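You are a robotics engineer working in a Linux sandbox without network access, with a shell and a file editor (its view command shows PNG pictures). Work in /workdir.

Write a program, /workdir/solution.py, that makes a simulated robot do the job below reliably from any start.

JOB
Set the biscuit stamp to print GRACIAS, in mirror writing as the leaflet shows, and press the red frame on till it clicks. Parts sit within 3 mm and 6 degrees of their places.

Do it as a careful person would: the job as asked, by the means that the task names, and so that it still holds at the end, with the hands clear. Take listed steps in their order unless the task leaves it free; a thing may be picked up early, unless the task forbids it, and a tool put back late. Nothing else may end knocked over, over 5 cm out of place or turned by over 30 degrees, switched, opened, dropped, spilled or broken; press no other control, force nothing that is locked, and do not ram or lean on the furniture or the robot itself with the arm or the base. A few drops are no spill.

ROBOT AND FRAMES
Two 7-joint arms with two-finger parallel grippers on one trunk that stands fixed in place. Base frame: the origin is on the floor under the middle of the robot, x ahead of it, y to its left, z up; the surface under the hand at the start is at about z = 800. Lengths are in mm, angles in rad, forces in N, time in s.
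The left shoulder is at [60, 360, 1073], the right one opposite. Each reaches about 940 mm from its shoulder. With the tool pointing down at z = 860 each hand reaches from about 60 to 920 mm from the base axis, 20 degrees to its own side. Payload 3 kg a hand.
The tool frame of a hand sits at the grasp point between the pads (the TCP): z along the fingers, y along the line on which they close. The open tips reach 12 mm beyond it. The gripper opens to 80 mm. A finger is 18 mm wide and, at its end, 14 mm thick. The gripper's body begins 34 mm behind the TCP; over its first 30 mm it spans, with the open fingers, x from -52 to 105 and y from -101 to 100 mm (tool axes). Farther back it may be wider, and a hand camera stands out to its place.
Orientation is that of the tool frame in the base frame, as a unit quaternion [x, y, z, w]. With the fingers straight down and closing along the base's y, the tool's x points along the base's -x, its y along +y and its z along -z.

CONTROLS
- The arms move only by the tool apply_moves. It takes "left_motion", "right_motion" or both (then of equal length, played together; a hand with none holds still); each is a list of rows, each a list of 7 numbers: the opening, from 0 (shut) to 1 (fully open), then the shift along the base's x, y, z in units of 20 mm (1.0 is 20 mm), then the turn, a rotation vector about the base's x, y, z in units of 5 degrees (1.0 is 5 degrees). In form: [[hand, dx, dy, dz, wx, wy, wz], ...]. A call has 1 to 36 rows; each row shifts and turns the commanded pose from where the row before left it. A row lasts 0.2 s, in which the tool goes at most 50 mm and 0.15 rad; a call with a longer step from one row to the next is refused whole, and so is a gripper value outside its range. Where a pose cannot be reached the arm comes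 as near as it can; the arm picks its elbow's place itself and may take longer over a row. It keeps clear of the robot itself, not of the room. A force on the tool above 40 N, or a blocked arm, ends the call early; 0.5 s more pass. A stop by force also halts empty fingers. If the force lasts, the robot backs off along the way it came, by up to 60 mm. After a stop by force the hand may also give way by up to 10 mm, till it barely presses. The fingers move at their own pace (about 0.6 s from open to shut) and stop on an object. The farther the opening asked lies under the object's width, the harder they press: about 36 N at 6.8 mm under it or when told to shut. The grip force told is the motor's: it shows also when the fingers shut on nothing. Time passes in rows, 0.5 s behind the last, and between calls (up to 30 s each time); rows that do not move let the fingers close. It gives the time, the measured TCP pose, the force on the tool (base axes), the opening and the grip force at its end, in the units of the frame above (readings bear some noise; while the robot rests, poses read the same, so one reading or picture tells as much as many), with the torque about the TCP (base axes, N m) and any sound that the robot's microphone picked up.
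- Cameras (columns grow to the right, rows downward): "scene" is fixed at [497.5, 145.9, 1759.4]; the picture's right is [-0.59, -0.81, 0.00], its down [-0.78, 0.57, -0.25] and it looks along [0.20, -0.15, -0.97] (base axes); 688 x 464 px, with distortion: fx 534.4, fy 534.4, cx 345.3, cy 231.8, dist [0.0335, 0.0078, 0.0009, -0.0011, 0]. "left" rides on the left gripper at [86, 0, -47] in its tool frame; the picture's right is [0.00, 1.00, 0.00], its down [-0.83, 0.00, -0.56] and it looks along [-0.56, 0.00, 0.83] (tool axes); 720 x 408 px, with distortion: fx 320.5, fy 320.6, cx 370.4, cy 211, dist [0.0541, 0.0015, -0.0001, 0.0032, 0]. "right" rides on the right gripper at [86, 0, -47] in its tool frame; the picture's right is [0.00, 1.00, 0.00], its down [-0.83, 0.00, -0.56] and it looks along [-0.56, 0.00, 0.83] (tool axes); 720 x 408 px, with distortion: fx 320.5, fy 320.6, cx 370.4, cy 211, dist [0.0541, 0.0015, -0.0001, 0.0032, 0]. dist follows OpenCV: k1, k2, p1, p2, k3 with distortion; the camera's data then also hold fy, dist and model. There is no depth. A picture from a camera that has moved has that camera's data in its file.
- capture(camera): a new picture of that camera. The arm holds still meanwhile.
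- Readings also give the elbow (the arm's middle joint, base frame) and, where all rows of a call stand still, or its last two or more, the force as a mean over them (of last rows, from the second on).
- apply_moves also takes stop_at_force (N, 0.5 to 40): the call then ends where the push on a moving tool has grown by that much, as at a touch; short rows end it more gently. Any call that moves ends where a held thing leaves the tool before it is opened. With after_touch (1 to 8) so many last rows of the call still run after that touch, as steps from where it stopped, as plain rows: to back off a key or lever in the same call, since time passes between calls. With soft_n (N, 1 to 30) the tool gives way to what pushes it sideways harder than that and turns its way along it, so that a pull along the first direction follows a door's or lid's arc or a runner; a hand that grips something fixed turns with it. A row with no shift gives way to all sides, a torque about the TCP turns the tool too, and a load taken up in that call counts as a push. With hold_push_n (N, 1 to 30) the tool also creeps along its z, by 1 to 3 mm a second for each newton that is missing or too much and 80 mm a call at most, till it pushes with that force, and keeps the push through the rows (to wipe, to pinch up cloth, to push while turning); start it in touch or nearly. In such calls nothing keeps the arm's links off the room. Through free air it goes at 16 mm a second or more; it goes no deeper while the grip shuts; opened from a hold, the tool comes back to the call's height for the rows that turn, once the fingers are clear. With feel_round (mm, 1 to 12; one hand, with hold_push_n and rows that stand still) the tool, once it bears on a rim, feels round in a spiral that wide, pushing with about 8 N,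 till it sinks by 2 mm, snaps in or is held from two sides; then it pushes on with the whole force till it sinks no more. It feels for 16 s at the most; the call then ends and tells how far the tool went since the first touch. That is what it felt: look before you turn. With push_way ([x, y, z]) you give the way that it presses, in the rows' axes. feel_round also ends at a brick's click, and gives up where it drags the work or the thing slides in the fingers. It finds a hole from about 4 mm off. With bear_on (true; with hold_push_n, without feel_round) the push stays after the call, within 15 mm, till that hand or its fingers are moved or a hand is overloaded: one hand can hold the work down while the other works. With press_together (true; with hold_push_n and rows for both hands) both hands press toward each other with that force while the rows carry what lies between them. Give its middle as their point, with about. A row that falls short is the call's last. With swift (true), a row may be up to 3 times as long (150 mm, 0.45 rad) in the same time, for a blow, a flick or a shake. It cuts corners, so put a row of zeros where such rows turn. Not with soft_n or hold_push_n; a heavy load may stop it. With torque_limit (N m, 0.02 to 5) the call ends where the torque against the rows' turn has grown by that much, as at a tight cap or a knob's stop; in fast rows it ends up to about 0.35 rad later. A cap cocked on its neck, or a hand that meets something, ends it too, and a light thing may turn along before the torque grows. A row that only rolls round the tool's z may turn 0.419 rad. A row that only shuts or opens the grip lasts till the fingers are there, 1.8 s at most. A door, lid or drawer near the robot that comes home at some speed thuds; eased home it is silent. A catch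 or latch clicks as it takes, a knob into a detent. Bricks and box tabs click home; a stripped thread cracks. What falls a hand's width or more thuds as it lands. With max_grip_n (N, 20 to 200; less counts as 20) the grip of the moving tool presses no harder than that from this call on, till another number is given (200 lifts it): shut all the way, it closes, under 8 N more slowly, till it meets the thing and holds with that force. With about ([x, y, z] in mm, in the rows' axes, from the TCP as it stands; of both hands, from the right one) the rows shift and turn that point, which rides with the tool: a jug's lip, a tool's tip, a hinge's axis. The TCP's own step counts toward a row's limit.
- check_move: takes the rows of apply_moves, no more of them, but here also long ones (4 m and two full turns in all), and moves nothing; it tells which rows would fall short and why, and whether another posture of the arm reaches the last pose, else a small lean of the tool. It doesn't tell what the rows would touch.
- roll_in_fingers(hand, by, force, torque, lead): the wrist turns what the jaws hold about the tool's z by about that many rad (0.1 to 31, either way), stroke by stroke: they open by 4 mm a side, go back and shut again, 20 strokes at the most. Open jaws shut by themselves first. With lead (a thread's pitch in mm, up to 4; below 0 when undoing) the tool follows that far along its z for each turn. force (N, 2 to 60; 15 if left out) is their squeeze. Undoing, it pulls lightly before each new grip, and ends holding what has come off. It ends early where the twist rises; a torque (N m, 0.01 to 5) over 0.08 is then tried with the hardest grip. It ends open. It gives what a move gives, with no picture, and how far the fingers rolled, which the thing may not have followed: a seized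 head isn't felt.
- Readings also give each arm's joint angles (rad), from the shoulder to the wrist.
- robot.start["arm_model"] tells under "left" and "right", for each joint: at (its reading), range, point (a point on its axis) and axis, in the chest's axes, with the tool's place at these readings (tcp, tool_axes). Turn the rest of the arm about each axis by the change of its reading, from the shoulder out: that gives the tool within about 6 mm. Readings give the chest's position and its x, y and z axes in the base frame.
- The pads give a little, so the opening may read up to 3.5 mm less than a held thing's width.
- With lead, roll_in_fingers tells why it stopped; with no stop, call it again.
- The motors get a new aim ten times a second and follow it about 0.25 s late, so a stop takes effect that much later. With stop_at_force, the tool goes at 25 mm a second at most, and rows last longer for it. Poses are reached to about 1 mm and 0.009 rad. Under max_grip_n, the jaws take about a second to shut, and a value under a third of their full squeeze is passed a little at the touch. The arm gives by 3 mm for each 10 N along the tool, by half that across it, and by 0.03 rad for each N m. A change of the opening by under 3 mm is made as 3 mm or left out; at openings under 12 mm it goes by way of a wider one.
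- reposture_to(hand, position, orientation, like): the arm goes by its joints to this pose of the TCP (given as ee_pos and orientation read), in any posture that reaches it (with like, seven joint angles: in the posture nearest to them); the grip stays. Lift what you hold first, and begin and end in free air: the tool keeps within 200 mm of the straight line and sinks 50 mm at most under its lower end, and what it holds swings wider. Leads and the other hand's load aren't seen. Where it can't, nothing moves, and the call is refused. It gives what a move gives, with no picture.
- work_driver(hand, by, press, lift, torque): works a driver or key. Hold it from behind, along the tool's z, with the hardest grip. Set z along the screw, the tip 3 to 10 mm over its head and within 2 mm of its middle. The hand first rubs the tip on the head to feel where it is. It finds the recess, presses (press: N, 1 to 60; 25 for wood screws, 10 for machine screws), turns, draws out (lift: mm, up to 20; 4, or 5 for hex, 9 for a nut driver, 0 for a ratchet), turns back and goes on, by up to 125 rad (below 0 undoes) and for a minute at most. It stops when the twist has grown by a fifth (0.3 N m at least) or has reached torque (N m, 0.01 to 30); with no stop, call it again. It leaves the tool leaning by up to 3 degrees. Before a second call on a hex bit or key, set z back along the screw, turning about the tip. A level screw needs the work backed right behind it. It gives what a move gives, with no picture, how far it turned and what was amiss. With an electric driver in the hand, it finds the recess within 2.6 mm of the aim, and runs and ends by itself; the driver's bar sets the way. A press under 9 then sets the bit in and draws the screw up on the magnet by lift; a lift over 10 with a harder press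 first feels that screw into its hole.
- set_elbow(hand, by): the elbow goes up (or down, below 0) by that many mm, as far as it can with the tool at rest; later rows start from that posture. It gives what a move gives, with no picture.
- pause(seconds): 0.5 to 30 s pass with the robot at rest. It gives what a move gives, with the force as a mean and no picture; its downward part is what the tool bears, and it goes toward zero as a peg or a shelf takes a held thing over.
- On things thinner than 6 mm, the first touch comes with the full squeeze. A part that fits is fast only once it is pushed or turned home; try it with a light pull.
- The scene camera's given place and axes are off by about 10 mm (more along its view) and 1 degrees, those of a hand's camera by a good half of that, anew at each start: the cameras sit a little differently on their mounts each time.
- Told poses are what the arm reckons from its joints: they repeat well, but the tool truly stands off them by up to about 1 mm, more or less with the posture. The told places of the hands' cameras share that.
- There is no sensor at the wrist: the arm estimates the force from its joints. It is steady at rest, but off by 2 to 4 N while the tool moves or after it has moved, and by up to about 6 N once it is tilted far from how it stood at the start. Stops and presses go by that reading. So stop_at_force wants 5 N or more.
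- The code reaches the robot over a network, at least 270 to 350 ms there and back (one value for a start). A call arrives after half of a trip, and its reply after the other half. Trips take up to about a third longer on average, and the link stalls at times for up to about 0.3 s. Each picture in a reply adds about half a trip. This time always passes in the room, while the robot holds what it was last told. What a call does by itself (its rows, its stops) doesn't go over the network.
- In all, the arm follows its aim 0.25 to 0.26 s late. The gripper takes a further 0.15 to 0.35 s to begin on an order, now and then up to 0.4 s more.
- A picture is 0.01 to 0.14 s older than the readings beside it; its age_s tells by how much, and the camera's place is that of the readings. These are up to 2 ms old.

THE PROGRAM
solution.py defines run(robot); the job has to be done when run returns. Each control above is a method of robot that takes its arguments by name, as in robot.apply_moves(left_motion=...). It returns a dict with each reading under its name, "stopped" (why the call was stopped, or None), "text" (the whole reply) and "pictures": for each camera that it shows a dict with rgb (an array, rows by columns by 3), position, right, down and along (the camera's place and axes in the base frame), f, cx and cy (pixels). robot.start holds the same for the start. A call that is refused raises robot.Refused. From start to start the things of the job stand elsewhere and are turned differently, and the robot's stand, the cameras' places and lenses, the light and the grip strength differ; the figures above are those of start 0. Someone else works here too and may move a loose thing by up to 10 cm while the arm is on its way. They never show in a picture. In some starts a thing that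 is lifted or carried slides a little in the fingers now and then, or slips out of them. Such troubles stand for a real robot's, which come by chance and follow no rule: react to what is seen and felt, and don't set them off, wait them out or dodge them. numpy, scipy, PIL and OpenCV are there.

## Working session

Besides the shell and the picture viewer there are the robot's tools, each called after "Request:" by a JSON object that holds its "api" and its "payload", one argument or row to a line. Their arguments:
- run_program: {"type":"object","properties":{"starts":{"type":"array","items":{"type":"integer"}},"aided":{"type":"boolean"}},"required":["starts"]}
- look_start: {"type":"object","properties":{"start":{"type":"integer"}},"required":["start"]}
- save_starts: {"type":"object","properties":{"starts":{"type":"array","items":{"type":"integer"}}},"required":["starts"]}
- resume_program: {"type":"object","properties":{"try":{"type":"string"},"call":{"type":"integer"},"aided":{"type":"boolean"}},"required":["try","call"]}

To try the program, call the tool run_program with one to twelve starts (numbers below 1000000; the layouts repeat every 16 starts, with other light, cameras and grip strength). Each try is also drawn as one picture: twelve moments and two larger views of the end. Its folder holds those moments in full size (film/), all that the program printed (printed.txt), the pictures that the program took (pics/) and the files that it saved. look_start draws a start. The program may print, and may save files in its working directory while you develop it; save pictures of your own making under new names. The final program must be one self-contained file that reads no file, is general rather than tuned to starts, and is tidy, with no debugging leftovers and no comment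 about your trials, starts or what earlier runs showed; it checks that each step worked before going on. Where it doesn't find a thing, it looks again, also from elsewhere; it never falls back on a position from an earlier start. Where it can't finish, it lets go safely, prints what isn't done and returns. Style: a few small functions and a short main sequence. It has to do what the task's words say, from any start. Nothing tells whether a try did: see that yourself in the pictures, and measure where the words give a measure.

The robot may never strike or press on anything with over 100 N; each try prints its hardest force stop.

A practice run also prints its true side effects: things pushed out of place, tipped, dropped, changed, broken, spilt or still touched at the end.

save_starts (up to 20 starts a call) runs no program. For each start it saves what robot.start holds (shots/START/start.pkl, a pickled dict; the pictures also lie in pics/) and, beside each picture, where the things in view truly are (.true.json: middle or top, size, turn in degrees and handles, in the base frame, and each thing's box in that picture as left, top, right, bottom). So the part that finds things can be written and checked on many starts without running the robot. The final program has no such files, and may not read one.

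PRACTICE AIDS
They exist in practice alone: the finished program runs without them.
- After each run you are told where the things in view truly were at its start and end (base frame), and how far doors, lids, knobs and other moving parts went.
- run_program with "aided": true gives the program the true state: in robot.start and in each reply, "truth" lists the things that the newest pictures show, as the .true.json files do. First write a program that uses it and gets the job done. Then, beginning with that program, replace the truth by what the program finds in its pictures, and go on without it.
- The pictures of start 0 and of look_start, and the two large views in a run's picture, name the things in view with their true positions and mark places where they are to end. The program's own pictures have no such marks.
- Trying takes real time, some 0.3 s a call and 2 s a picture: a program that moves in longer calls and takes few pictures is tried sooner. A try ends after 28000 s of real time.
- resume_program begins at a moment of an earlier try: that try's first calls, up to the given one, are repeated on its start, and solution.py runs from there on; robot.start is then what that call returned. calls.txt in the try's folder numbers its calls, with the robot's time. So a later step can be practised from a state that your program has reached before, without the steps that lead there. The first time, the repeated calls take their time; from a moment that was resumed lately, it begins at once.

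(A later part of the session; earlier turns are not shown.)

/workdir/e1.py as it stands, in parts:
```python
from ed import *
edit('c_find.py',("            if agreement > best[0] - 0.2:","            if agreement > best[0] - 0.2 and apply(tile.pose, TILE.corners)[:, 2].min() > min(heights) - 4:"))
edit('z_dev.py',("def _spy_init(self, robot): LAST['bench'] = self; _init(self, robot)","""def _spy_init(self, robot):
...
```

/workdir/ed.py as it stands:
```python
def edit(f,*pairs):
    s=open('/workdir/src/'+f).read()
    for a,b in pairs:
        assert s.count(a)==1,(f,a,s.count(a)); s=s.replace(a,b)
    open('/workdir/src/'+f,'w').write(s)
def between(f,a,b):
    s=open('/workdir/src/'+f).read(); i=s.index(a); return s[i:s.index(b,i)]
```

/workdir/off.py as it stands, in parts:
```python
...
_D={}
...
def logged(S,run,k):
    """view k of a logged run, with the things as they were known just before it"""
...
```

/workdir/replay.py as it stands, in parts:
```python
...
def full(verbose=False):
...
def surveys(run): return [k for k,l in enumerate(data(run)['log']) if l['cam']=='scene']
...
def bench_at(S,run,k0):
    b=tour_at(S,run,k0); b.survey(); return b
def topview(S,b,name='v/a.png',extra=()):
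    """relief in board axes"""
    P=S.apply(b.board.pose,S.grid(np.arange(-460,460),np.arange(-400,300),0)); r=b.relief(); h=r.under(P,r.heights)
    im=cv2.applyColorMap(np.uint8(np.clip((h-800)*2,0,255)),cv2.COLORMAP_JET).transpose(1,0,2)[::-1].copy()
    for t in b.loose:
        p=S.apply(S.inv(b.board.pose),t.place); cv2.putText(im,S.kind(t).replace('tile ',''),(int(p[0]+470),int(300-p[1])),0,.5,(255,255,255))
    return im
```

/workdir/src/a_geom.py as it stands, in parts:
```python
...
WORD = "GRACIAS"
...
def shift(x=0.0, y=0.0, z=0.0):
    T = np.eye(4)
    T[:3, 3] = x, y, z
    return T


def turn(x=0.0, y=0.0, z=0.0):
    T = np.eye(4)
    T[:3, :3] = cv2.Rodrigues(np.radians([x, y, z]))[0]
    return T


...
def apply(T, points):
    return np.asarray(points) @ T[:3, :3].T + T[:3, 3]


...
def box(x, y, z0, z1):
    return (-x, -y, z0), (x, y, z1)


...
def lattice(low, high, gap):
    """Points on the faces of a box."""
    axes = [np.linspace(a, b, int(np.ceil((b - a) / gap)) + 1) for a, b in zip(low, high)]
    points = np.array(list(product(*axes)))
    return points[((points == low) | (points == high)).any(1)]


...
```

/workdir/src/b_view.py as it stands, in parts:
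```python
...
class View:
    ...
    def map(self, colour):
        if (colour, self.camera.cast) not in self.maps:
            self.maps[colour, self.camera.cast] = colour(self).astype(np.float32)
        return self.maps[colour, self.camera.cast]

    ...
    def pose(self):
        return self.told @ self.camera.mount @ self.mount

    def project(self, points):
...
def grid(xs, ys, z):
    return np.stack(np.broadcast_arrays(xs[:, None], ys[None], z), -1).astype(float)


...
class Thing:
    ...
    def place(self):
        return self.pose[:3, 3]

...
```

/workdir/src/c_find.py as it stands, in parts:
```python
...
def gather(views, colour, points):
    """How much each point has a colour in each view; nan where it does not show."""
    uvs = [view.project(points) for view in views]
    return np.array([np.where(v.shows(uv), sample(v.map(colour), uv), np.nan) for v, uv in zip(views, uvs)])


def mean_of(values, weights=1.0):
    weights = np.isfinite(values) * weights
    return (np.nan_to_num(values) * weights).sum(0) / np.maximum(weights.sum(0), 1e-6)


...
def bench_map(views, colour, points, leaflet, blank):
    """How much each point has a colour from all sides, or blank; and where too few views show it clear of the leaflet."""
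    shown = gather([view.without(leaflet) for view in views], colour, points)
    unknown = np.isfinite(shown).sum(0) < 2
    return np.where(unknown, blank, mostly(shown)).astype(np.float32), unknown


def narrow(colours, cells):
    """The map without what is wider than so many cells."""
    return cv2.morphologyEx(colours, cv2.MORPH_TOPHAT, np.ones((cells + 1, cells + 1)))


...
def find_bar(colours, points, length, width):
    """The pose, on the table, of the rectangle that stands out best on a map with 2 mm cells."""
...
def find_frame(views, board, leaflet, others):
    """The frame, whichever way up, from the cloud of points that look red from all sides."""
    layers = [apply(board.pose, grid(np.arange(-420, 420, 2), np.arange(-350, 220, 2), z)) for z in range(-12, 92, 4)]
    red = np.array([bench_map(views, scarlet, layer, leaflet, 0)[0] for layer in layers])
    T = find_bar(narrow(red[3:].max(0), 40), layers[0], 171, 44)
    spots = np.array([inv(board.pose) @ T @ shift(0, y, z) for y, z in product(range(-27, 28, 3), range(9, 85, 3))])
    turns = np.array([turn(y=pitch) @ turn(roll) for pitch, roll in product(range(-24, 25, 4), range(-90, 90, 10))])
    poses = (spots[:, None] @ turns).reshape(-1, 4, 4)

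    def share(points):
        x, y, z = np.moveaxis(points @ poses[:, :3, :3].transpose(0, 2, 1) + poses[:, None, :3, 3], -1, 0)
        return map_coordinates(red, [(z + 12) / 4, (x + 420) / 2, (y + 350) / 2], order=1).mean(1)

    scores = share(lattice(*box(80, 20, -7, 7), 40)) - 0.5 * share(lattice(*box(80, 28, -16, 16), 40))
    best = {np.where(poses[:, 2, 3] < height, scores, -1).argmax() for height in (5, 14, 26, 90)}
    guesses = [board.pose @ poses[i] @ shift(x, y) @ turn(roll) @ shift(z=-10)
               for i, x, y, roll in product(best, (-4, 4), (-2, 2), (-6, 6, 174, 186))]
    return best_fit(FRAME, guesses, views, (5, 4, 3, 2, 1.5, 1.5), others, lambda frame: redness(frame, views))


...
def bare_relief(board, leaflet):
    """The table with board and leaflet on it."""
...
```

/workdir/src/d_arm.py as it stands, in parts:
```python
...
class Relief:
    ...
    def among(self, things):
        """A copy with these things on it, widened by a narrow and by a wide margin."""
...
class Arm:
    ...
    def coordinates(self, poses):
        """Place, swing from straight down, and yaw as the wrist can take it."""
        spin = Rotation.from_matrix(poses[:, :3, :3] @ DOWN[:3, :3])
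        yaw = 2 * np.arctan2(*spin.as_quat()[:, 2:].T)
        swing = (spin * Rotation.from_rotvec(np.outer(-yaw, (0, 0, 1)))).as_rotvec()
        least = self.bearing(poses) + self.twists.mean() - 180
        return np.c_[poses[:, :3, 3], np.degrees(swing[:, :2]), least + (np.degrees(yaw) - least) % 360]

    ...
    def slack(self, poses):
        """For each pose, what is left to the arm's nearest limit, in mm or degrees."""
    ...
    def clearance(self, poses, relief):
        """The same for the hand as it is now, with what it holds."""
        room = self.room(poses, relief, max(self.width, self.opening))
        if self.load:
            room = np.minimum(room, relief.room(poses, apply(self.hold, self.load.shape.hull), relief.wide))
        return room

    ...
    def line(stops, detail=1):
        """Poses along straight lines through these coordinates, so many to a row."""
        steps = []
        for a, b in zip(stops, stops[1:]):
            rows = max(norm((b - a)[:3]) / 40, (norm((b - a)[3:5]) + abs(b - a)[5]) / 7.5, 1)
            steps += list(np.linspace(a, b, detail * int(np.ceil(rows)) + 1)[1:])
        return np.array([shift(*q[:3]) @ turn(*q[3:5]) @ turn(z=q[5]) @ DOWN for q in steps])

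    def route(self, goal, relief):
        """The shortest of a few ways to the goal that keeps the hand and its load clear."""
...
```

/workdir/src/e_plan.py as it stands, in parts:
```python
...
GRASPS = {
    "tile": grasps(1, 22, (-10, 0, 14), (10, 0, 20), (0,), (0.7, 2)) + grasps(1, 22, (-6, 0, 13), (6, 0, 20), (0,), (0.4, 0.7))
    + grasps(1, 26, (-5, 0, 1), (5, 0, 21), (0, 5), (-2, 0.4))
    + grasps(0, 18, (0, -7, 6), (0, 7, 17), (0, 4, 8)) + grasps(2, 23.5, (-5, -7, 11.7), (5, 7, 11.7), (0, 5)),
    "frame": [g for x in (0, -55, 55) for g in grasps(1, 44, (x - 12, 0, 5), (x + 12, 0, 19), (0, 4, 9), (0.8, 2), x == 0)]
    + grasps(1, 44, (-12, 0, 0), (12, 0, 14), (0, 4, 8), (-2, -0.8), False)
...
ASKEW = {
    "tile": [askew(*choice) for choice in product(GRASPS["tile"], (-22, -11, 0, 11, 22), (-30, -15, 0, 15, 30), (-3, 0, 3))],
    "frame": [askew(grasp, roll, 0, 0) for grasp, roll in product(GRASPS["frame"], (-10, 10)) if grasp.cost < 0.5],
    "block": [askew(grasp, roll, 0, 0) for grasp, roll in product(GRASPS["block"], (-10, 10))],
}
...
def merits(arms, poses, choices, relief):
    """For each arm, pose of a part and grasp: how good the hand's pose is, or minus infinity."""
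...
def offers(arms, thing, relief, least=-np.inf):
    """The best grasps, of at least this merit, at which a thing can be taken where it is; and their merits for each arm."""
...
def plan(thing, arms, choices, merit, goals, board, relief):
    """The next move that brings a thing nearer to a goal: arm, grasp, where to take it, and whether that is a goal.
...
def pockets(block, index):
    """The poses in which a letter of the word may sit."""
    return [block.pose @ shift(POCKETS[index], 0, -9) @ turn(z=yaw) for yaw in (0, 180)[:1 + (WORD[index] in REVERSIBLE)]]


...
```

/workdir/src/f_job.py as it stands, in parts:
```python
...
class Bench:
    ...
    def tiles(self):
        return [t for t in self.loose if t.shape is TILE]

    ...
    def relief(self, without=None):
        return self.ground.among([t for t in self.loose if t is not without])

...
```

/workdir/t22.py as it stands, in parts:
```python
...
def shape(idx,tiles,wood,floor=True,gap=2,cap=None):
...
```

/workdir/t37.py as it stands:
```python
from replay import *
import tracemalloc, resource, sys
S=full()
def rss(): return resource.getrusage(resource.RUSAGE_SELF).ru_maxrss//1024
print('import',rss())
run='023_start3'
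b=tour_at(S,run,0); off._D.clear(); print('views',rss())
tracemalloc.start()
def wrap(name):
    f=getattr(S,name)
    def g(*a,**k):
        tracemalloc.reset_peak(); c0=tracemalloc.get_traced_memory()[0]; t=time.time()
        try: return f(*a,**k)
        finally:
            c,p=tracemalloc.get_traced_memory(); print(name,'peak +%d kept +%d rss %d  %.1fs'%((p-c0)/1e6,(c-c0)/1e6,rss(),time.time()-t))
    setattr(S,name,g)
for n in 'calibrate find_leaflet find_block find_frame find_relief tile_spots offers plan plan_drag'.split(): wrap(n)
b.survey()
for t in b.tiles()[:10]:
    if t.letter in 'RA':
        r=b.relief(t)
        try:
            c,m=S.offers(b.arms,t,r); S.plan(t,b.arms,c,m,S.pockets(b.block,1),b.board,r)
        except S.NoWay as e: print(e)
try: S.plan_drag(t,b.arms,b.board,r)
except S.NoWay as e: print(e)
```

```bash
cd /workdir && export OMP_NUM_THREADS=1 OPENBLAS_NUM_THREADS=1; python3 - <<'E'
from ed import edit, between
edit('c_find.py',
('''    uvs = [view.project(points) for view in views]
''','''    uvs = (view.project(points) for view in views)
'''),
('''    return (np.nan_to_num(values) * weights).sum(0) / np.maximum(weights.sum(0), 1e-6)''','''    return (np.nan_to_num(values) * weights).sum(0) / np.maximum(weights.sum(0), 1e-6)'''),
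("def mean_of(values, weights=1.0):","def mean_of(values, weights=1):"),
(between('c_find.py','    layers = [apply(board.pose','    best = {np.where'),
'''    floor = apply(board.pose, grid(np.arange(-420, 420, 2), np.arange(-350, 220, 2), 0))
    red = np.array([bench_map(views, scarlet, floor + (0, 0, z), leaflet, 0)[0] for z in range(-12, 92, 4)])
    T = find_bar(narrow(red[3:].max(0), 40), floor, 171, 44)
    spots = np.array([inv(board.pose) @ T @ shift(0, y, z) for y, z in product(range(-27, 28, 3), range(9, 85, 3))])
    poses = np.array([spots @ turn(y=pitch) @ turn(roll) for pitch, roll in product(range(-24, 25, 4), range(-90, 90, 10))])

    def share(poses, points):
        x, y, z = np.moveaxis(points @ poses[:, :3, :3].transpose(0, 2, 1) + poses[:, None, :3, 3], -1, 0)
        return map_coordinates(red, [(z + 12) / 4, (x + 420) / 2, (y + 350) / 2], order=1).mean(1)

    inside, outside = lattice(*box(80, 20, -7, 7), 40), lattice(*box(80, 28, -16, 16), 40)
    scores, poses = np.ravel([share(part, inside) - 0.5 * share(part, outside) for part in poses]), np.concatenate(poses)
'''))
E
sed -i "s/if t.letter in 'RA':/if t.letter in ('R','A'):/" t37.py; python3 t37.py; for s in 1 2; do python3 brief.py 025_start$s; done
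```

```text
import 101
views 258
calibrate peak +104 kept +49 rss 339  0.6s
find_leaflet peak +16 kept +13 rss 339  0.5s
find_block peak +45 kept +26 rss 339  2.4s
find_frame peak +61 kept +13 rss 385  7.6s
find_relief peak +88 kept +10 rss 420  0.6s
tile_spots peak +101 kept +0 rss 466  0.6s
find_relief peak +88 kept +10 rss 466  0.6s
tile_spots peak +101 kept +0 rss 472  0.6s
tile_spots peak +109 kept +0 rss 506  0.7s
find_relief peak +88 kept +10 rss 506  0.7s
offers peak +1 kept +0 rss 506  0.0s
plan peak +0 kept +0 rss 506  0.0s
offers peak +52 kept +0 rss 506  0.4s
no hand can get at the tile
plan_drag peak +61 kept +0 rss 506  3.3s
no finger can get at the tile
== 025_start1

  27/10 S:SPIRGUACEA ()
27/10 G l g22/34 10>10 at0.3 w21.1
  35/11 T:INJECT tile
  65/22 S:APICGRUESAG ()
65/22 G r g22/34  0> 0 at-0.6 w21.1
  104/35 S:ASUGPIARCE ()
104/35 G r g22/34  0> 0 at0.1 w21.1 L0.79(-0.3 -0.4 p0) 0.7
120/38 R r g22/34  0> 0 at0.4 w21.1 L0.78(-0.3 -0.4 p0) 0.3
136/41 A r g18/30  0> 0 stage at-0.0 w17.5
149/43 A r g22/34 10>10 at0.2 w21.1 L0.77(-0.9 0.8 p1) -0.8
164/46 C r g22/34 40>40 at-0.2 w21.1
  172/47 T:INJECT tile
  210/62 S:PIUAES? (0 1 2)
210/62 ? l g22/34 40>30 stage at-0.0 w21.1
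  252/75 S:SIPCUAE (0 1 2)
252/75 C r g22/34 10>10 at-0.1 w21.1 L0.62(-0.2 0.9 p0) -0.7
268/78 I l g22/34 10>10 at0.2 w21.1 L0.63(-0.2 -0.1 p0) -0.1
284/81 A l g22/34 10>10 at0.4 w21.1 L0.72(-1.1 0.6 p0) -0.6
299/84 S l g18/30 20> 0 stage at-0.2 w17.4
310/86 S r g22/34 10>10 at-0.1 w21.1 L0.60(-0.1 1.1 p0) -1.0
328/90 frame l g44/56  6> 0 at0.0 w43.3
  337/91 T:INJECT frame
  363/102 T:the frame is not to be seen
  388/113 S:PUE (0 1 2 3 4 5 6)
  390/114 T:no hand can get at a part
  420/125 T:the frame is not to be seen
  445/136 S:PUE (0 1 2 3 4 5 6)
  447/137 T:no hand can get at a part
  473/148 S:PUE (0 1 2 3 4 5 6)
  475/149 T:no hand can get at a part
  504/160 S:UPE (0 1 2 3 4 5 6)
  506/161 T:no hand can get at a part
  531/172 T:the frame is not to be seen
  557/183 T:the frame is not to be seen
  582/194 S:UPE (0 1 2 3 4 5 6)
  584/195 T:no hand can get at a part
== 025_start2

  28/10 S:IPASGERCUA ()
28/10 G r g22/34 10>10 at-0.5 w21.3 L0.67(-1.8 0.9 p-0) -0.6
44/13 R r g22/34  0> 0 at-0.6 w21.3 L0.63(-0.1 0.1 p0) 0.8
59/16 A r g22/34  0> 0 at-0.7 w21.3 L0.67(-0.0 -0.1 p0) 0.5
75/19 C r g22/30! 10>10 stage at-0.3 w21.3
86/21 C r g22/34  0> 0 at-0.0 w21.3 L0.54(-0.1 1.1 p0) -0.7
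101/24 I r g22/34 10>10 at0.3 w21.3 L0.66(-0.1 -1.0 p0) 0.2
116/27 A r g18/30  0> 0 stage at-0.2 w17.5
128/29 A r g22/34  0> 0 at0.1 w21.3
  136/30 T:INJECT tile
  162/41 S:PSAUE (0 1 2 3 4)
162/41 A l g26/38  0> 0 stage at-0.1 w25.5
173/43 A r g22/34 40>30 stage at-0.4 w21.3
185/45 A r g22/34  0> 0 at0.2 w21.3
  194/46 T:INJECT tile
  222/57 S:PASEU (0 1 2 3 4)
222/57 A r g22/34 10>10 at-0.0 w21.3
  259/70 S:PASEU (0 1 2 3 4)
259/70 A r g22/34 10>10 at0.9 w21.3 L0.59(-0.3 -0.4 p0) 0.8
275/73 S r g22/34 10>10 at0.3 w21.3 L0.65(-0.1 -0.8 p-0) 0.2
293/77 frame r g44/56  8>10 at0.6 w43.3
  302/78 T:INJECT frame
  330/89 S:PEU (0 1 2 3 4 5 6)
  332/90 T:no hand can get at a part
  359/101 T:the frame is not to be seen
  382/112 T:the frame is not to be seen
  406/123 T:the frame is not to be seen
  430/134 T:the frame is not to be seen
  455/145 S:PEU (0 1 2 3 4 5 6)
  458/146 T:no hand can get at a part
  482/157 S:PEU (0 1 2 3 4 5 6)
  484/158 T:no hand can get at a part
  509/169 T:the frame is not to be seen
  532/180 S:PEU (0 1 2 3 4 5 6)
  534/181 T:no hand can get at a part
  560/192 S:PUE (0 1 2 3 4 5 6)
  563/193 T:the word is not whole
```

```bash
cd /workdir && export OMP_NUM_THREADS=1 OPENBLAS_NUM_THREADS=1; sed -i 's/def mean_of(values, weights=1):/def mean_of(values, weights=np.float32(1)):/' src/c_find.py; for s in 3 4 11; do python3 brief.py 025_start$s | awk 'NR<=44' | cut -c1-150| uniq -f1 ; done | grep -v "no hand can" | head -90; grep -h "survey frame" runs/025_start{1,2,4,11}/notes.txt | cut -c1-90 | awk '{print $1,$5,$6,$7,$8,$9,$10,$11}' | tail -42 | awk 'NR%2'
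```

```text
== 025_start3

  36/14 S:SIPCAUGEA? ()
36/14 G r g22/34 10>10 at0.2 w21.1 L0.60(-0.3 0.0 p0) 0.8
51/17 DRAG tile ? left 0 [1.7 0.5 14.9 7.8 -29.0 -165.0] [0.0 -30.0 0.0] touch False [0.3 -0.4 1.3 dragged [0.3 -29.6 1.2 0.0
59/19 DRAG tile ? right 0 [1.7 -0.5 14.9 -7.8 -29.0 165.0] [0.1 -60.0 0.0] touch False [0.6 0.7 1.2 dragged [-0.3 -58.7 1.0 0.0
  103/36 S:ICSPAUEA? (0)
  138/51 S:SIPACUAE? (0)
  175/66 S:SCIPAUEA? (0)
  213/81 S:ISPCAEAU? (0)
  246/96 S:SIPCAAEU? (0)
  280/111 S:SICPAUAE? (0)
  315/126 S:ISPCAEAU? (0)
  348/141 S:SIAPCAUE? (0)
  383/156 S:SIPCAEUA? (0)
  416/171 S:ISPACEUA? (0)
  452/186 S:SICPAAUE? (0)
  490/201 S:SICPAAUE? (0)
  527/216 S:SICPUAAE? (0)
== 025_start4

  28/10 S:PCSIGERAAU ()
28/10 G r g22/34  0> 0 at-0.2 w21.1
  37/11 T:INJECT tile
  72/26 S:PISCAAREUG ()
72/26 G r g22/34 10>10 at0.3 w21.1
  111/39 S:PISGCARAUE ()
111/39 G r g22/34 10>10 at0.1 w21.1 L0.72(-0.1 -0.5 p-0) 8.4 8.4 0.6
138/44 R l g18/30! 11> 0 stage at-0.0 w17.5
150/46 R r g22/34 10>10 at-0.3 w21.1
  161/47 T:INJECT tile
  190/58 S:PIRCSAUAE (0)
190/58 R r g22/34 10>10 at0.3 w21.1
  229/71 S:PICSRAUAE (0)
229/71 R r g22/34 10>10 at-0.0 w21.1 L0.69(-0.1 -0.6 p0) 0.9
244/74 A l g22/34  0> 0 at-0.6 w21.1 L0.76(-0.2 -0.4 p0) 0.6
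260/77 C l g22/34  0> 0 at-0.6 w21.1 L0.77(-0.2 -0.3 p0) 8.0 8.4 L0.52(-0.0 3.0 p0) 0.2
287/82 I r g18/30!  6>30 stage at0.1 w17.5
299/84 I l g22/34  0> 0 at0.1 w21.1 L0.67(-0.3 -0.4 p0) 8.5 8.6 0.1
328/89 DRAG tile A left 80 [42.8 -25.9 25.3 20.0 -25.4 -120.0] [0.1 -60.0 0.1] touch False [0.2 -0.3 2.5 dragged [-0.1 -59.6 1.3 0.1
335/91 A l g22/33! 11> 0 stage at-0.1 w21.4
346/93 A l g22/34  0> 0 at0.0 w21.1 L0.68(-0.3 -0.4 p0) 0.6
361/96 S r g22/34  0> 0 at-0.6 w21.1 L0.75(-0.2 0.0 p0) 1.0
379/100 frame r g44/56 10>10 at-0.9 w43.2
  387/101 T:INJECT frame
  413/112 S:PUE (0 1 2 3 4 5 6)
415/113 DRAG frame right 80 [-12.2 -45.4 12.0 -0.0 -0.0 -15.0] [-7.8 29.0 -0.1] touch True [0.7 0.6 -1.4
  420/114 T:the finger did not come down on the frame
  448/125 T:the frame is not to be seen
  473/136 S:PUE (0 1 2 3 4 5 6)
  503/148 S:PUE (0 1 2 3 4 5 6)
  533/160 S:PUE (0 1 2 3 4 5 6)
  564/172 S:PEU (0 1 2 3 4 5 6)
  593/184 S:PUE (0 1 2 3 4 5 6)
  625/196 S:PUE (0 1 2 3 4 5 6)
628/197 DRAG frame right 80 [-12.2 -45.4 12.0 -0.0 -0.0 -15.0] [-7.8 29.0 -0.1] touch False [1.0 0.8 0.2 dragged [-6.4 29.4 -1.5 0.5
  635/199 T:the frame is not where it was
  661/210 T:the frame is not to be seen
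== 025_start11

  37/14 S:IARSCPAEU? ()
37/14 block r g56/68 20>20 at-0.6 w55.9
49/16 DRAG tile ? left 0 [-4.8 2.8 13.9 7.5 13.0 -30.0] [26.0 -15.0 -0.1] touch False [0.9 0.1 0.4 dragged [26.3 -15.0 0.2 -0.1
57/18 ? l g18/30 10>10 stage
59/19 G l g18/30 10>10 stage at-0.4 w17.4
70/21 G r g18/30 40>30 stage
  73/22 T:the tile is not where it was
  113/37 S:IPCARSEAU? ()
113/37 ? r g18/30 12> 0 stage at-0.8 w17.7
126/39 ? r g18/30 40>30 stage at-0.6 w17.4
137/41 G r g22/34 20>20 at0.1 w21.0 L0.68(-0.4 0.0 p0) 0.7
152/44 R r g22/34 10>10 stage at-0.2 w21.0
163/46 R r g22/34 10>10 at-0.0 w21.1 L0.63(-0.0 -0.4 p-0) 1.0
178/49 A r g22/34 10>10 at0.3 w21.0 L0.64(-0.1 -0.6 p0) 0.5
194/52 DRAG tile C left 80 [6.8 46.8 13.9 3.9 14.5 -195.0] [42.5 42.4 -0.1] touch False [0.0 -0.6 2.6 dragged [42.5 42.3 1.8 -0.5
204/54 C r g22/34 10>10 at-0.2 w21.0
  213/55 T:the right hand finds no free way
  240/66 S:IPASEU (0 1 2)
240/66 C r g22/34 37>10
  275/78 S:IPACSEU (0 1 2)
275/78 C r g22/34 10>10 at0.3 w21.0 L0.65(-0.1 -0.2 p0) 0.9
291/81 I l g22/34 10>10 stage at-0.4 w21.0
304/83 I r g22/34 10>10 at-0.4 w21.0 L0.65(-0.2 0.1 p0) 8.4 0.8
326/87 A r g22/34 10>10 at-0.1 w21.0
  332/88 T:the right hand finds no free way
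  360/99 S:PSEU (0 1 2 3 4)
360/99 A r g22/34 34>10
  391/111 S:PSAEU (0 1 2 3 4)
391/111 A r g22/34 10>10 at0.1 w21.0 L0.70(-0.2 -1.2 p0) 8.6 9.0 8.8 1.1
425/117 S r g22/34 10>10 at-0.3 w21.0 L0.66(-0.1 -0.4 p0) 0.5
28/10 0.71 [-80.4 -170.2 -3.0 2.7 -8.3 144.3]
222/57 0.70 [-80.8 -170.6 -3.1 2.6 -7.8 144.3]
330/89 0.49 [-2.5 156.9 13.6 146.9 0.3 -0.6]
382/112 0.40 [-2.3 156.9 11.3 141.7 -1.0 1.1]
430/134 0.39 [-2.6 158.1 15.9 139.0 1.5 -1.4]
482/157 0.43 [-2.7 161.5 13.6 136.2 0.1 -0.3]
532/180 0.46 [-2.5 156.7 14.0 145.2 0.1 -0.2]
28/10 0.77 [10.0 -96.8 0.3 -0.4 -0.1 118.6]
111/39 0.74 [10.0 -96.5 0.9 -0.3 -0.1 118.6]
229/71 0.83 [10.1 -97.0 0.4 -0.2 -0.3 118.6]
448/125 0.33 [46.2 105.9 4.7 -133.8 -0.0 0.1]
503/148 0.60 [51.1 155.7 13.9 1.0 175.8 -35.0]
564/172 0.62 [51.3 156.2 13.2 157.6 0.5 -0.6]
625/196 0.60 [50.7 155.6 15.5 156.9 0.6 -1.2]
27/10 0.76 [-0.2 -59.9 0.7 0.1 0.0 -0.0]
240/66 0.85 [-0.3 -60.2 0.1 0.0 -0.3 -0.0]
360/99 0.85 [-0.3 -60.2 0.0 -0.2 -0.1 -0.0]
481/133 0.72 [-109.5 -163.4 9.6 -90.1 0.8 -0.9]
565/161 0.77 [-80.2 -171.3 10.2 -90.9 1.2 -1.0]
629/185 0.18 [273.6 -235.8 -6.3 -15.5 -75.7 146.3]
680/207 0.31 [419.8 65.4 31.2 -85.4 10.0 15.6]
```

```bash
cd /workdir && export OMP_NUM_THREADS=1 OPENBLAS_NUM_THREADS=1; python3 brief.py 025_start11 | tail -22 | cut -c1-150; grep -n "survey frame" runs/025_start1/notes.txt | tail -3; cat > t38.py <<'E'
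# crops of a board-frame point from the logged pictures:  run:k:x:y ...
from replay import *
import sys
S=full(); ims=[]
for a in sys.argv[1:]:
    run,k,x,y,*r=a.split(':'); k=int(k); r=int(r[0]) if r else 130
    v,arm,things,fx=logged(S,run,k); P=S.apply(fx[0].pose,(float(x),float(y),10)); u=v.project(P)
    w=int(r*v.focal[0]/np.linalg.norm(P-v.pose[:3,3]))
    im=cv2.getRectSubPix(v.raw,(2*w,int(1.5*w)),tuple(map(float,u))); im=cv2.resize(im,(400,300),interpolation=cv2.INTER_CUBIC); cv2.putText(im,a[4:],(5,15),0,.5,(255,255,0)); ims.append(im)
    if len(off._D)>1: off._D.clear()
while len(ims)%4: ims.append(ims[0]*0)
cv2.imwrite('v/a.png',np.concatenate([np.concatenate(ims[i:i+4],1) for i in range(0,len(ims),4)])[...,::-1])
E
rm -f v/a.png; python3 t38.py 025_start1:{103,105,108,111}:0:155 025_start2:{79,81,84,87}:0:155 025_start4:{102,104,107,110}:50:155 025_start3:{22,24,27,33}:-20:160:70
```

```text
304/83 I r g22/34 10>10 at-0.4 w21.0 L0.65(-0.2 0.1 p0) 8.4 0.8
326/87 A r g22/34 10>10 at-0.1 w21.0
  332/88 T:the right hand finds no free way
  360/99 S:PSEU (0 1 2 3 4)
360/99 A r g22/34 34>10
  391/111 S:PSAEU (0 1 2 3 4)
391/111 A r g22/34 10>10 at0.1 w21.0 L0.70(-0.2 -1.2 p0) 8.6 9.0 8.8 1.1
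425/117 S r g22/34 10>10 at-0.3 w21.0 L0.66(-0.1 -0.4 p0) 0.5
442/121 frame r g44/56  0> 0 at0.3 w43.2
  450/122 T:INJECT frame
  481/133 S:PEU (0 1 2 3 4 5 6)
484/134 DRAG frame right 0 [-0.0 0.0 12.0 0.0 -0.0 0.0] [-0.0 30.0 -0.1] touch False [1.0 0.4 2.4 dragged [0.2 29.2 2.4 0.0 at-0.5 w0.0
  498/137 T:the fingers did not get hold of the frame
  526/148 S:PEU (0 1 2 3 4 5 6) at0.0 w0.0
  535/150 T:the fingers did not get hold of the frame
  565/161 S:PEU (0 1 2 3 4 5 6) at-0.4 w0.0
  574/163 T:the fingers did not get hold of the frame
  602/174 T:the frame is not to be seen
  629/185 T:the frame is not to be seen
  655/196 T:the frame is not to be seen
  680/207 T:the frame is not to be seen
  707/218 T:the frame is not to be seen
150:531/172 1806s survey frame 0.25 [105.7 186.6 40.5 38.9 129.4 59.9]
153:557/183 1894s survey frame 0.32 [7.4 159.7 15.6 146.2 0.8 -0.7]
156:582/194 1978s survey frame 0.79 [7.3 158.0 13.8 160.7 1.9 -0.2]
```

View /workdir/v/a.png

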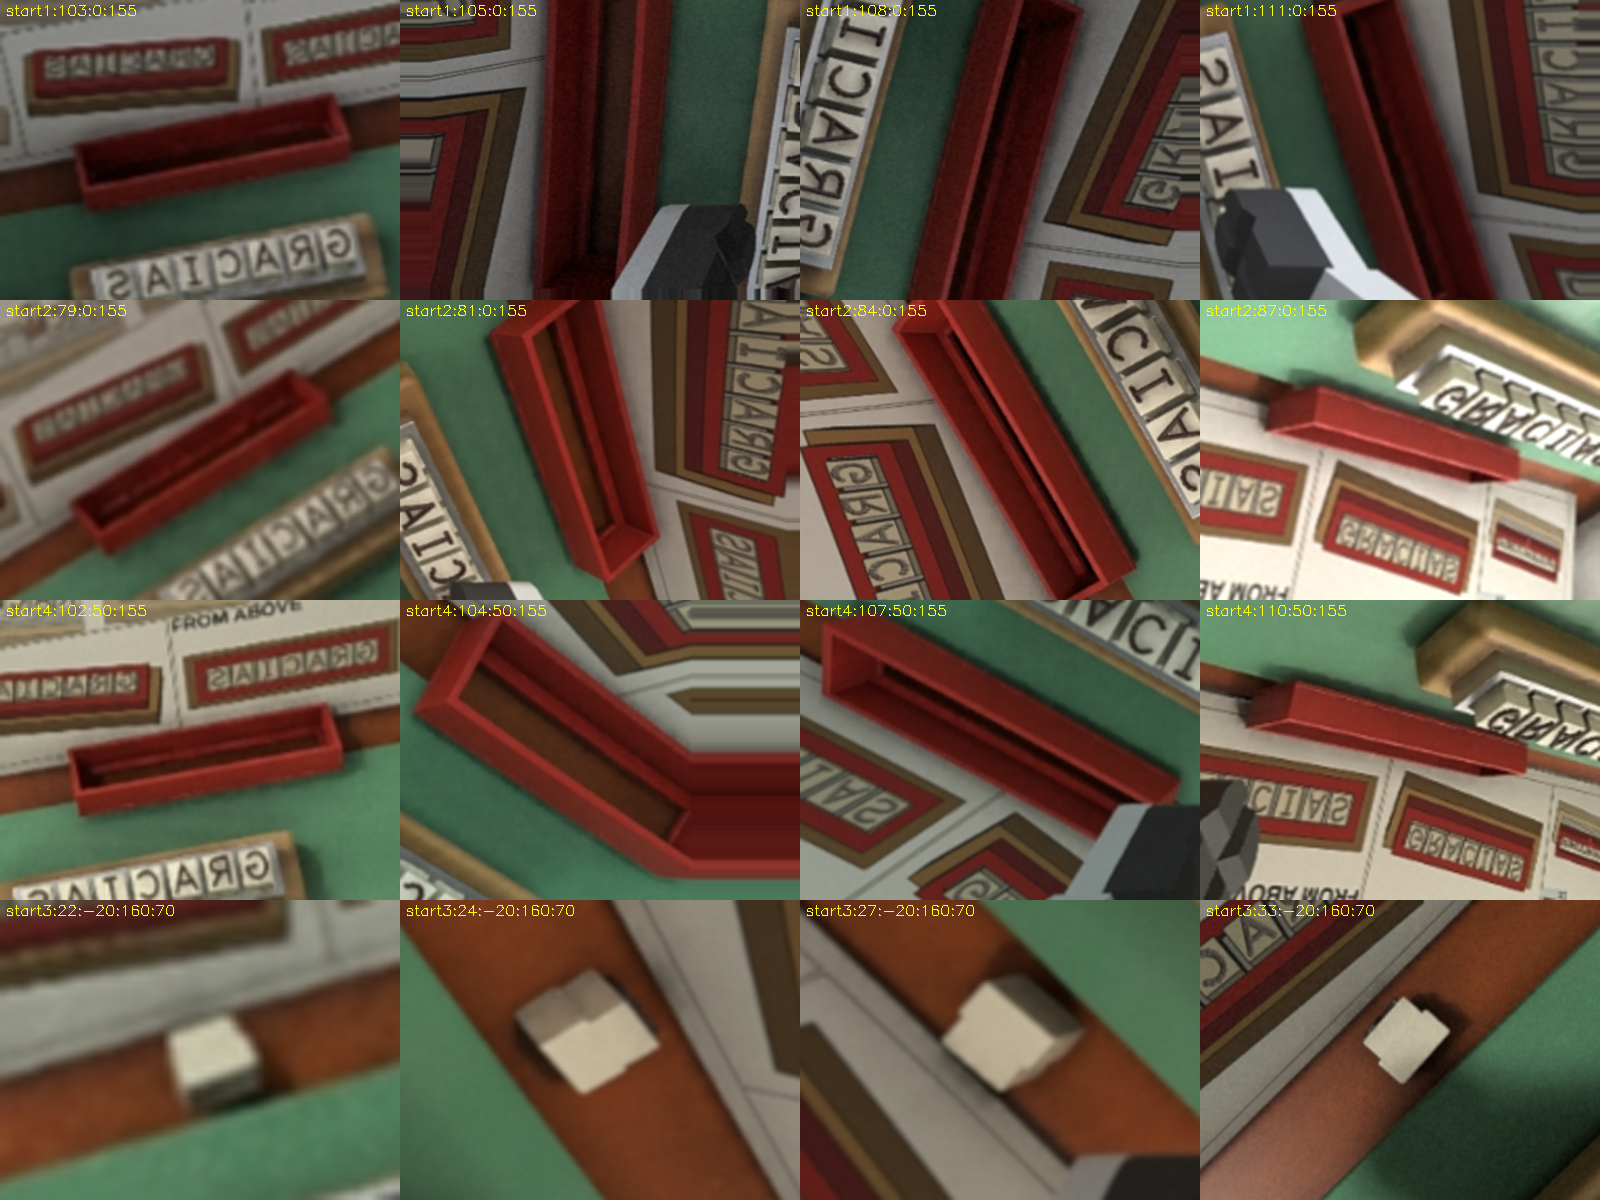

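```bash
cd /workdir && export OMP_NUM_THREADS=1 OPENBLAS_NUM_THREADS=1; python3 brief.py 023_start3 | head -8 | cut -c1-170; grep -m12 -A0 -E "spot|CLOSER|reach" runs/025_start3/notes.txt | cut -c1-150;  grep -m3 -E "reach" runs/025_start11/notes.txt | cut -c1-150; cat > t39.py <<'E'
from replay import *
S=full()
ims=[]
for run,i in (('025_start3',0),('025_start3',1),('025_start11',0),('025_start11',2)):
    b=bench_at(S,run,surveys(run)[i]); ims.append(topview(S,b)[40:600,100:820]); off._D.clear()
    if 'start3' in run:
        t=[t for t in b.tiles() if not t.letter][0]
        print(S.apply(S.inv(b.board.pose)@t.pose,S.MIDDLE),(S.inv(b.board.pose)@t.pose)[:3,:3].round(2).tolist(), (S.inv(b.board.pose)@b.leaflet.pose@S.shift(0,-163))[:3,3])
        for nm,r in (('all',b.relief(t)),('noblock',b.ground.among([u for u in b.loose if u not in (t,b.block)])),('bare',S.bare_relief(b.board,b.leaflet).among([u for u in b.loose if u is not t])),('bare noblock',S.bare_relief(b.board,b.leaflet).among([]))):
            print(nm,[S.merits(b.arms,[t.pose],c,r).max() for c in (S.GRASPS['tile'],S.ASKEW['tile'])])
cv2.imwrite('v/a.png',np.concatenate([np.concatenate(ims[:2],1),np.concatenate(ims[2:],1)]))
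E
rm -f v/a.png; python3 t39.py
```

```text
== 023_start3

  27/10 S:AUPSACIGE? ()
27/10 G r g22/34 10>10 at-0.1 w20.9 L0.61(-0.2 -0.0 p0) 0.7
42/13 DRAG tile ? left 0 [1.7 0.5 14.9 7.8 -29.0 -165.0] [0.0 -30.0 0.0] touch False [0.7 -0.3 1.8 dragged [-0.1 -30.4 1.7 0.0
50/15 DRAG tile ? right 0 [1.7 -0.5 14.9 -7.8 -29.0 165.0] [0.0 -60.0 0.0] touch False [0.2 0.4 1.6 dragged [-0.2 -58.9 1.5 -0.2
58/17 DRAG tile ? right 80 [-23.5 -40.7 12.0 -0.0 -0.0 -30.0] [0.0 -30.0 0.0] touch False [0.7 -0.6 1.3 dragged [0.4 -30.0 1.5 0.2
65/19 DRAG tile ? right 80 [-23.5 -40.7 12.0 -0.0 -0.0 -30.0] [-7.8 29.0 -0.0] touch False [0.1 -0.2 1.8 dragged [-7.3 28.4 1.4 0.2
27/10 74s   spot [-102.0 160.0 3.0] 0.75 None [-102.8 162.0 -2.9] 89.03
27/10 74s   spot [-135.0 60.0 15.0] 0.84 E [-134.9 60.3 10.8] 0.86
27/10 74s CLOSER [-102.0 160.0 2.9]
36/14 130s   spot [-103.0 161.0 2.8] 0.80 None [-102.9 162.2 -3.4] 89.77
--
36/14 130s reach [-0.3 -0.3 -0.3 -0.3 -0.3 -0.3 -0.3]
--
93/32 299s   spot [-15.0 160.0 2.9] 0.81 None [-15.5 161.1 -3.1] 89.51
93/32 299s   spot [-135.0 61.0 15.1] 0.84 E [-134.7 60.1 10.8] 0.45
93/32 299s CLOSER [-16.0 160.0 2.8]
103/36 354s   spot [-16.0 160.0 2.8] 0.85 None [-15.6 161.3 -3.3] 89.70
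--
103/36 354s reach [-0.3 -0.3 -0.3 -0.3 -0.3 -0.3 -0.3]
--
128/47 456s   spot [-15.0 160.0 3.0] 0.77 None [-15.3 161.2 -3.3] 89.68
128/47 456s   spot [-179.0 -129.0 15.0] 0.84 C [-180.2 -127.8 10.6] 0.50
37/14 131s reach [-0.4 -0.4 -0.3 -0.3 -0.3 -0.3 -0.3]
113/37 385s reach [-1.9 -1.5 -1.1 -0.8 -0.5 -0.5 -0.4]
275/78 925s reach [-1.8 -1.5 -1.1 -0.8 -0.5 -0.5 -0.3]
[-102.63  162.21   -3.61] [[-0.0, -1.0, -0.06], [-0.0, -0.06, 1.0], [-1.0, 0.0, -0.0]] [-13.67 181.13  -8.99]
all [np.float64(-inf), np.float64(-inf)]
noblock [np.float64(-2.9313943044942645), np.float64(-2.4344368420776084)]
bare [np.float64(-inf), np.float64(-inf)]
bare noblock [np.float64(-1.6832580241189583), np.float64(-1.6832580241189583)]
[-15.46 161.28  -3.6 ] [[-0.0, -1.0, -0.08], [-0.0, -0.08, 1.0], [-1.0, 0.0, -0.0]] [-14.32 180.96  -9.01]
all [np.float64(-inf), np.float64(-inf)]
noblock [np.float64(-1.8368793405952548), np.float64(-1.8368793405952548)]
bare [np.float64(-inf), np.float64(-inf)]
bare noblock [np.float64(-1.8368793405952548), np.float64(-1.8368793405952548)]
```

View /workdir/v/a.png

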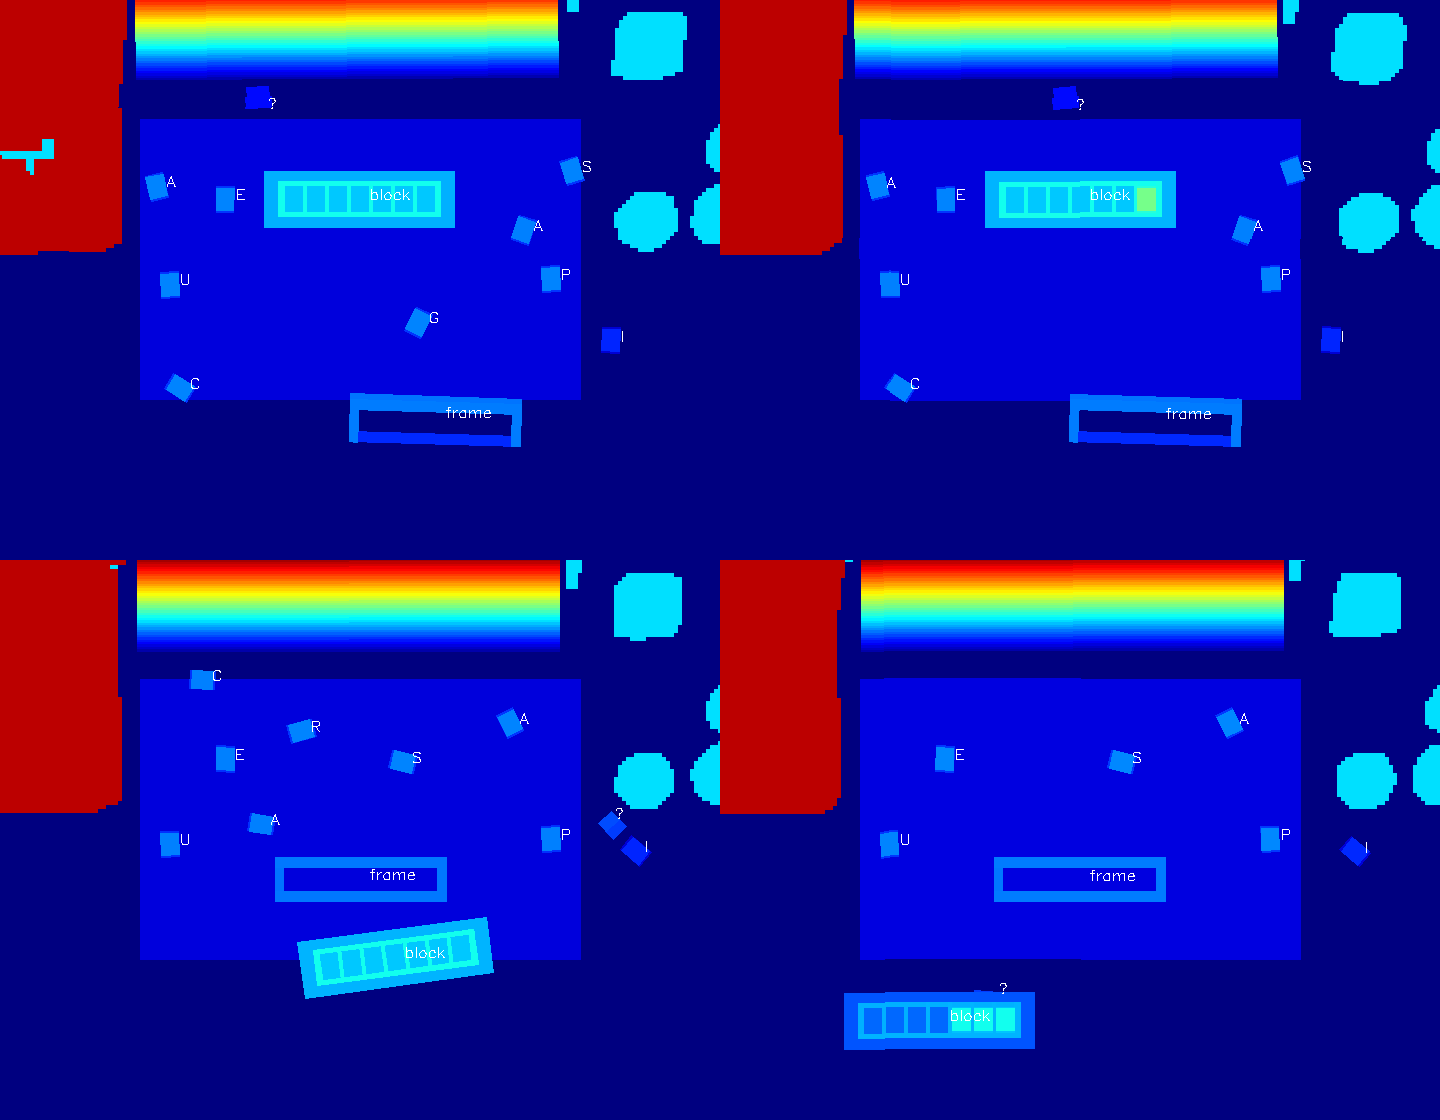

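```bash
cd /workdir && export OMP_NUM_THREADS=1 OPENBLAS_NUM_THREADS=1; grep -E "^(20[4-9]|21[0-3]|32[6-9]|33[0-2])/" runs/025_start11/notes.txt | cut -c1-170; cat > t40.py <<'E'
from replay import *
from itertools import product
S=full()
run='025_start11'
b=bench_at(S,run,surveys(run)[1])
for k,idx in ((55,3),(88,5)):
    v,arm,things,fx=logged(S,run,k)
    b.loose=things; b.block=[t for t in things if t.shape.name=='block'][0]
    t=min([t for t in things if t.letter==S.WORD[idx]],key=lambda t:np.linalg.norm(t.place-arm.pose[:3,3]))
    r=b.relief(t); c,m=S.offers(b.arms,t,r,-4); A,g,place,last=S.plan(t,b.arms,c,m,S.pockets(b.block,idx),b.board,r)
    A.pose=S.shift(z=45)@t.pose@g.pose; A.load=t; A.hold=S.inv(g.pose); A.width=21; A.opening=0
    goal=S.shift(z=43)@place@g.pose
    ends=A.coordinates(np.array([A.pose,goal])); print(A.name,ends, A.slack(np.array([A.pose,goal,place@g.pose])),A.clearance(np.array([A.pose,goal]),r))
    for height,inset in product((890,960),(0,0.12,.3)):
        over = [np.r_[q[:2] + inset * (A.shoulder[:2] - q[:2]), max(q[2], height), q[3:]] for q in ends]
        P=A.line([ends[0],*over,ends[1]],1); print(height,inset,A.slack(P).round().astype(int),A.clearance(P,r).min())
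    A.load=None
E
python3 t40.py
```

```text
204/54 689s track tile C 0.68 [-1.6 -1.3 -0.0 0.0 0.0 0.1] 0.06
204/54 689s PLAN tile C right (22 34 0.00 True) 10.05 10.09 True
209/55 707s track tile C 0.64 [0.1 0.0 0.0 -0.0 0.0 1.6] 0.07
211/55 713s at True [0.3 -0.4 -0.2 0.0 0.0 -0.1]
212/55 714s width 21.00 22
213/55 716s TROUBLE the right hand finds no free way
326/87 1068s track block 0.73 [0.0 -0.2 0.0 0.1 0.0 0.0] 0.46
326/87 1068s PLAN tile A right (22 34 0.00 True) 10.00 10.01 True
328/88 1075s track tile A 0.74 [0.4 -0.8 0.0 0.0 0.0 -0.4] 0.04
330/88 1080s at True [-0.5 -0.2 -0.1 -0.1 0.1 -0.1]
331/88 1082s width 21.00 22
332/88 1084s TROUBLE the right hand finds no free way
right [[491.99 -46.72 884.18   0.62  10.03 176.62]
 [790.08 -70.12 899.84  10.08  -0.4   89.98]] [22.8  19.42 19.63] [44.48 21.9 ]
890 0 [24 24 24 24 25 25 26 26 27 28 29 31 32 34 19 19] 11.74672617627482
890 0.12 [21 19 19 19 19 19 19 19 19 19 20 20 20 21 22 22 26 31 19] -6.150204061244722
890 0.3 [21 19 17 16 15 14 14 13 13 12 12 11 11 11 11 10 10 10 10 13 16 20 24 29 19] -51.94788384406968
960 0 [28 33 32 32 32 32 33 33 33 34 35 36 37 38 31 15 18 19] 21.904618429287552
960 0.12 [25 27 29 29 28 28 28 27 27 27 27 27 27 27 28 28 29 30 32 19] 16.212481752462622
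960 0.3 [23 23 24 25 28 27 26 25 24 23 22 21 21 20 20 19 19 18 18 19 20 22 24 27 31 19] 6.10263040342852
right [[ 493.51  219.99  884.42   -8.93   -4.5   116.76]
 [ 790.43 -114.56  899.8    10.     -0.46  -89.98]] [38.88  1.92  2.69] [44.73 21.91]
890 0 [39 38 37 35 34 33 32 31 30 29 29 28 27 27 27 26 26 26 26 26 26 26 27 27 28 28 28 23 18 13  7  2  2] 21.36460701359988
890 0.12 [35 31 28 27 26 25 24 23 22 21 21 20 19 19 18 18 17 17 17 16 16 16 16 16 17 17 17 18 18 19 19 15 10  5  4  3  2] -6.676514827809228
890 0.3 [34 30 26 23 20 18 17 16 15 14 13 12 11 11 10  9  9  8  8  7  7  7  6  6  6  6  6  6  6  7  7  7  8  8  9  9 10  8  7  6  5  3  2] -108.15814324577798
960 0 [40 40 45 44 42 41 40 39 38 37 36 36 35 34 34 33 33 33 33 33 33 33 33 33 34 34 32 27 22 17 12  6  1  1  2] 21.90839173681718
960 0.12 [37 36 36 35 34 33 32 31 30 29 28 28 27 26 26 25 25 24 24 24 24 24 24 24 24 24 24 25 25 24 19 14  9  4  3  3  2] 21.90839173681718
960 0.3 [35 32 30 28 27 27 26 25 24 24 23 22 21 21 20 19 19 18 18 17 17 16 16 16 16 16 15 15 15 16 16 16 16 17 16 12  7  6  6  5  4  3  2] -38.15814324577798
```

```bash
cd /workdir && export OMP_NUM_THREADS=1 OPENBLAS_NUM_THREADS=1; cat > t40.py <<'E'
from replay import *
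from itertools import product
S=full()
run='025_start11'
for s,k,idx in ((1,55,3),(3,88,5)):
    b=bench_at(S,run,surveys(run)[s])
    v,arm,things,fx=logged(S,run,k)
    b.loose=things; b.block=[t for t in things if t.shape.name=='block'][0]
    t=min([t for t in things if t.letter==S.WORD[idx]],key=lambda t:np.linalg.norm(t.place-arm.pose[:3,3]))
    r=b.relief(t); A=arm; A.hold=S.inv(S.shift(z=-45)@arm.pose)@t.pose; A.load=t; A.width=21; A.opening=0
    place=S.pockets(b.block,idx)[0]
    goal=S.shift(z=43)@place@S.inv(A.hold)
    ends=A.coordinates(np.array([A.pose,goal])); print(A.name,ends, A.slack(np.array([A.pose,goal])),A.clearance(np.array([A.pose,goal]),r))
    try: print(len(A.route(goal,r)))
    except S.Trouble as e: print(e)
    for height,inset in product((890,960),(0,0.12,)):
        over = [np.r_[q[:2] + inset * (A.shoulder[:2] - q[:2]), max(q[2], height), q[3:]] for q in ends]
        P=A.line([ends[0],*over,ends[1]],1); print(height,inset,A.slack(P).round().astype(int),A.clearance(P,r).min())
E
python3 t40.py
```

```text
right [[491.6  -45.6  883.8    0.8   10.02 176.68]
 [791.18 -69.67 899.47  10.08  -0.58  90.05]] [22.63 18.86] [44.48 21.9 ]
14
890 0 [23 24 24 24 24 25 25 26 27 28 29 30 32 34 19 19] 21.256490786972904
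890 0.12 [21 19 19 19 19 19 19 19 19 19 19 20 20 21 21 22 26 30 19] -6.674099111901455
960 0 [27 32 32 32 32 32 33 33 33 34 35 36 37 38 30 14 17 19] 21.904618429287552
960 0.12 [24 27 29 29 28 28 28 27 27 27 27 27 27 27 27 28 28 30 32 19] 15.6259008880985
right [[ 493.4   220.4   883.9    -8.89   -4.43  116.71]
 [ 790.35 -114.98  899.28    9.94   -0.51  -90.03]] [38.89  1.86] [44.72 21.91]
31
890 0 [39 38 37 35 34 33 32 31 30 29 29 28 27 27 27 26 26 26 26 26 26 26 27 27 28 28 28 23 18 13  7  2  2] 21.38637360692087
890 0.12 [35 31 28 27 26 25 24 23 22 21 21 20 19 19 18 18 17 17 17 16 16 16 16 16 16 17 17 17 18 19 19 15 10  5  4  3  2] -5.755914092620287
960 0 [40 40 45 44 42 41 40 39 38 37 36 36 35 34 34 33 33 33 33 33 33 33 33 33 34 34 32 27 22 17 11  6  1  1  2] 21.90839173681718
960 0.12 [37 36 36 35 34 33 32 31 30 29 28 28 27 26 26 25 25 24 24 24 24 24 24 24 24 24 24 25 25 24 19 14  9  3  3  3  2] 21.90839173681718
```

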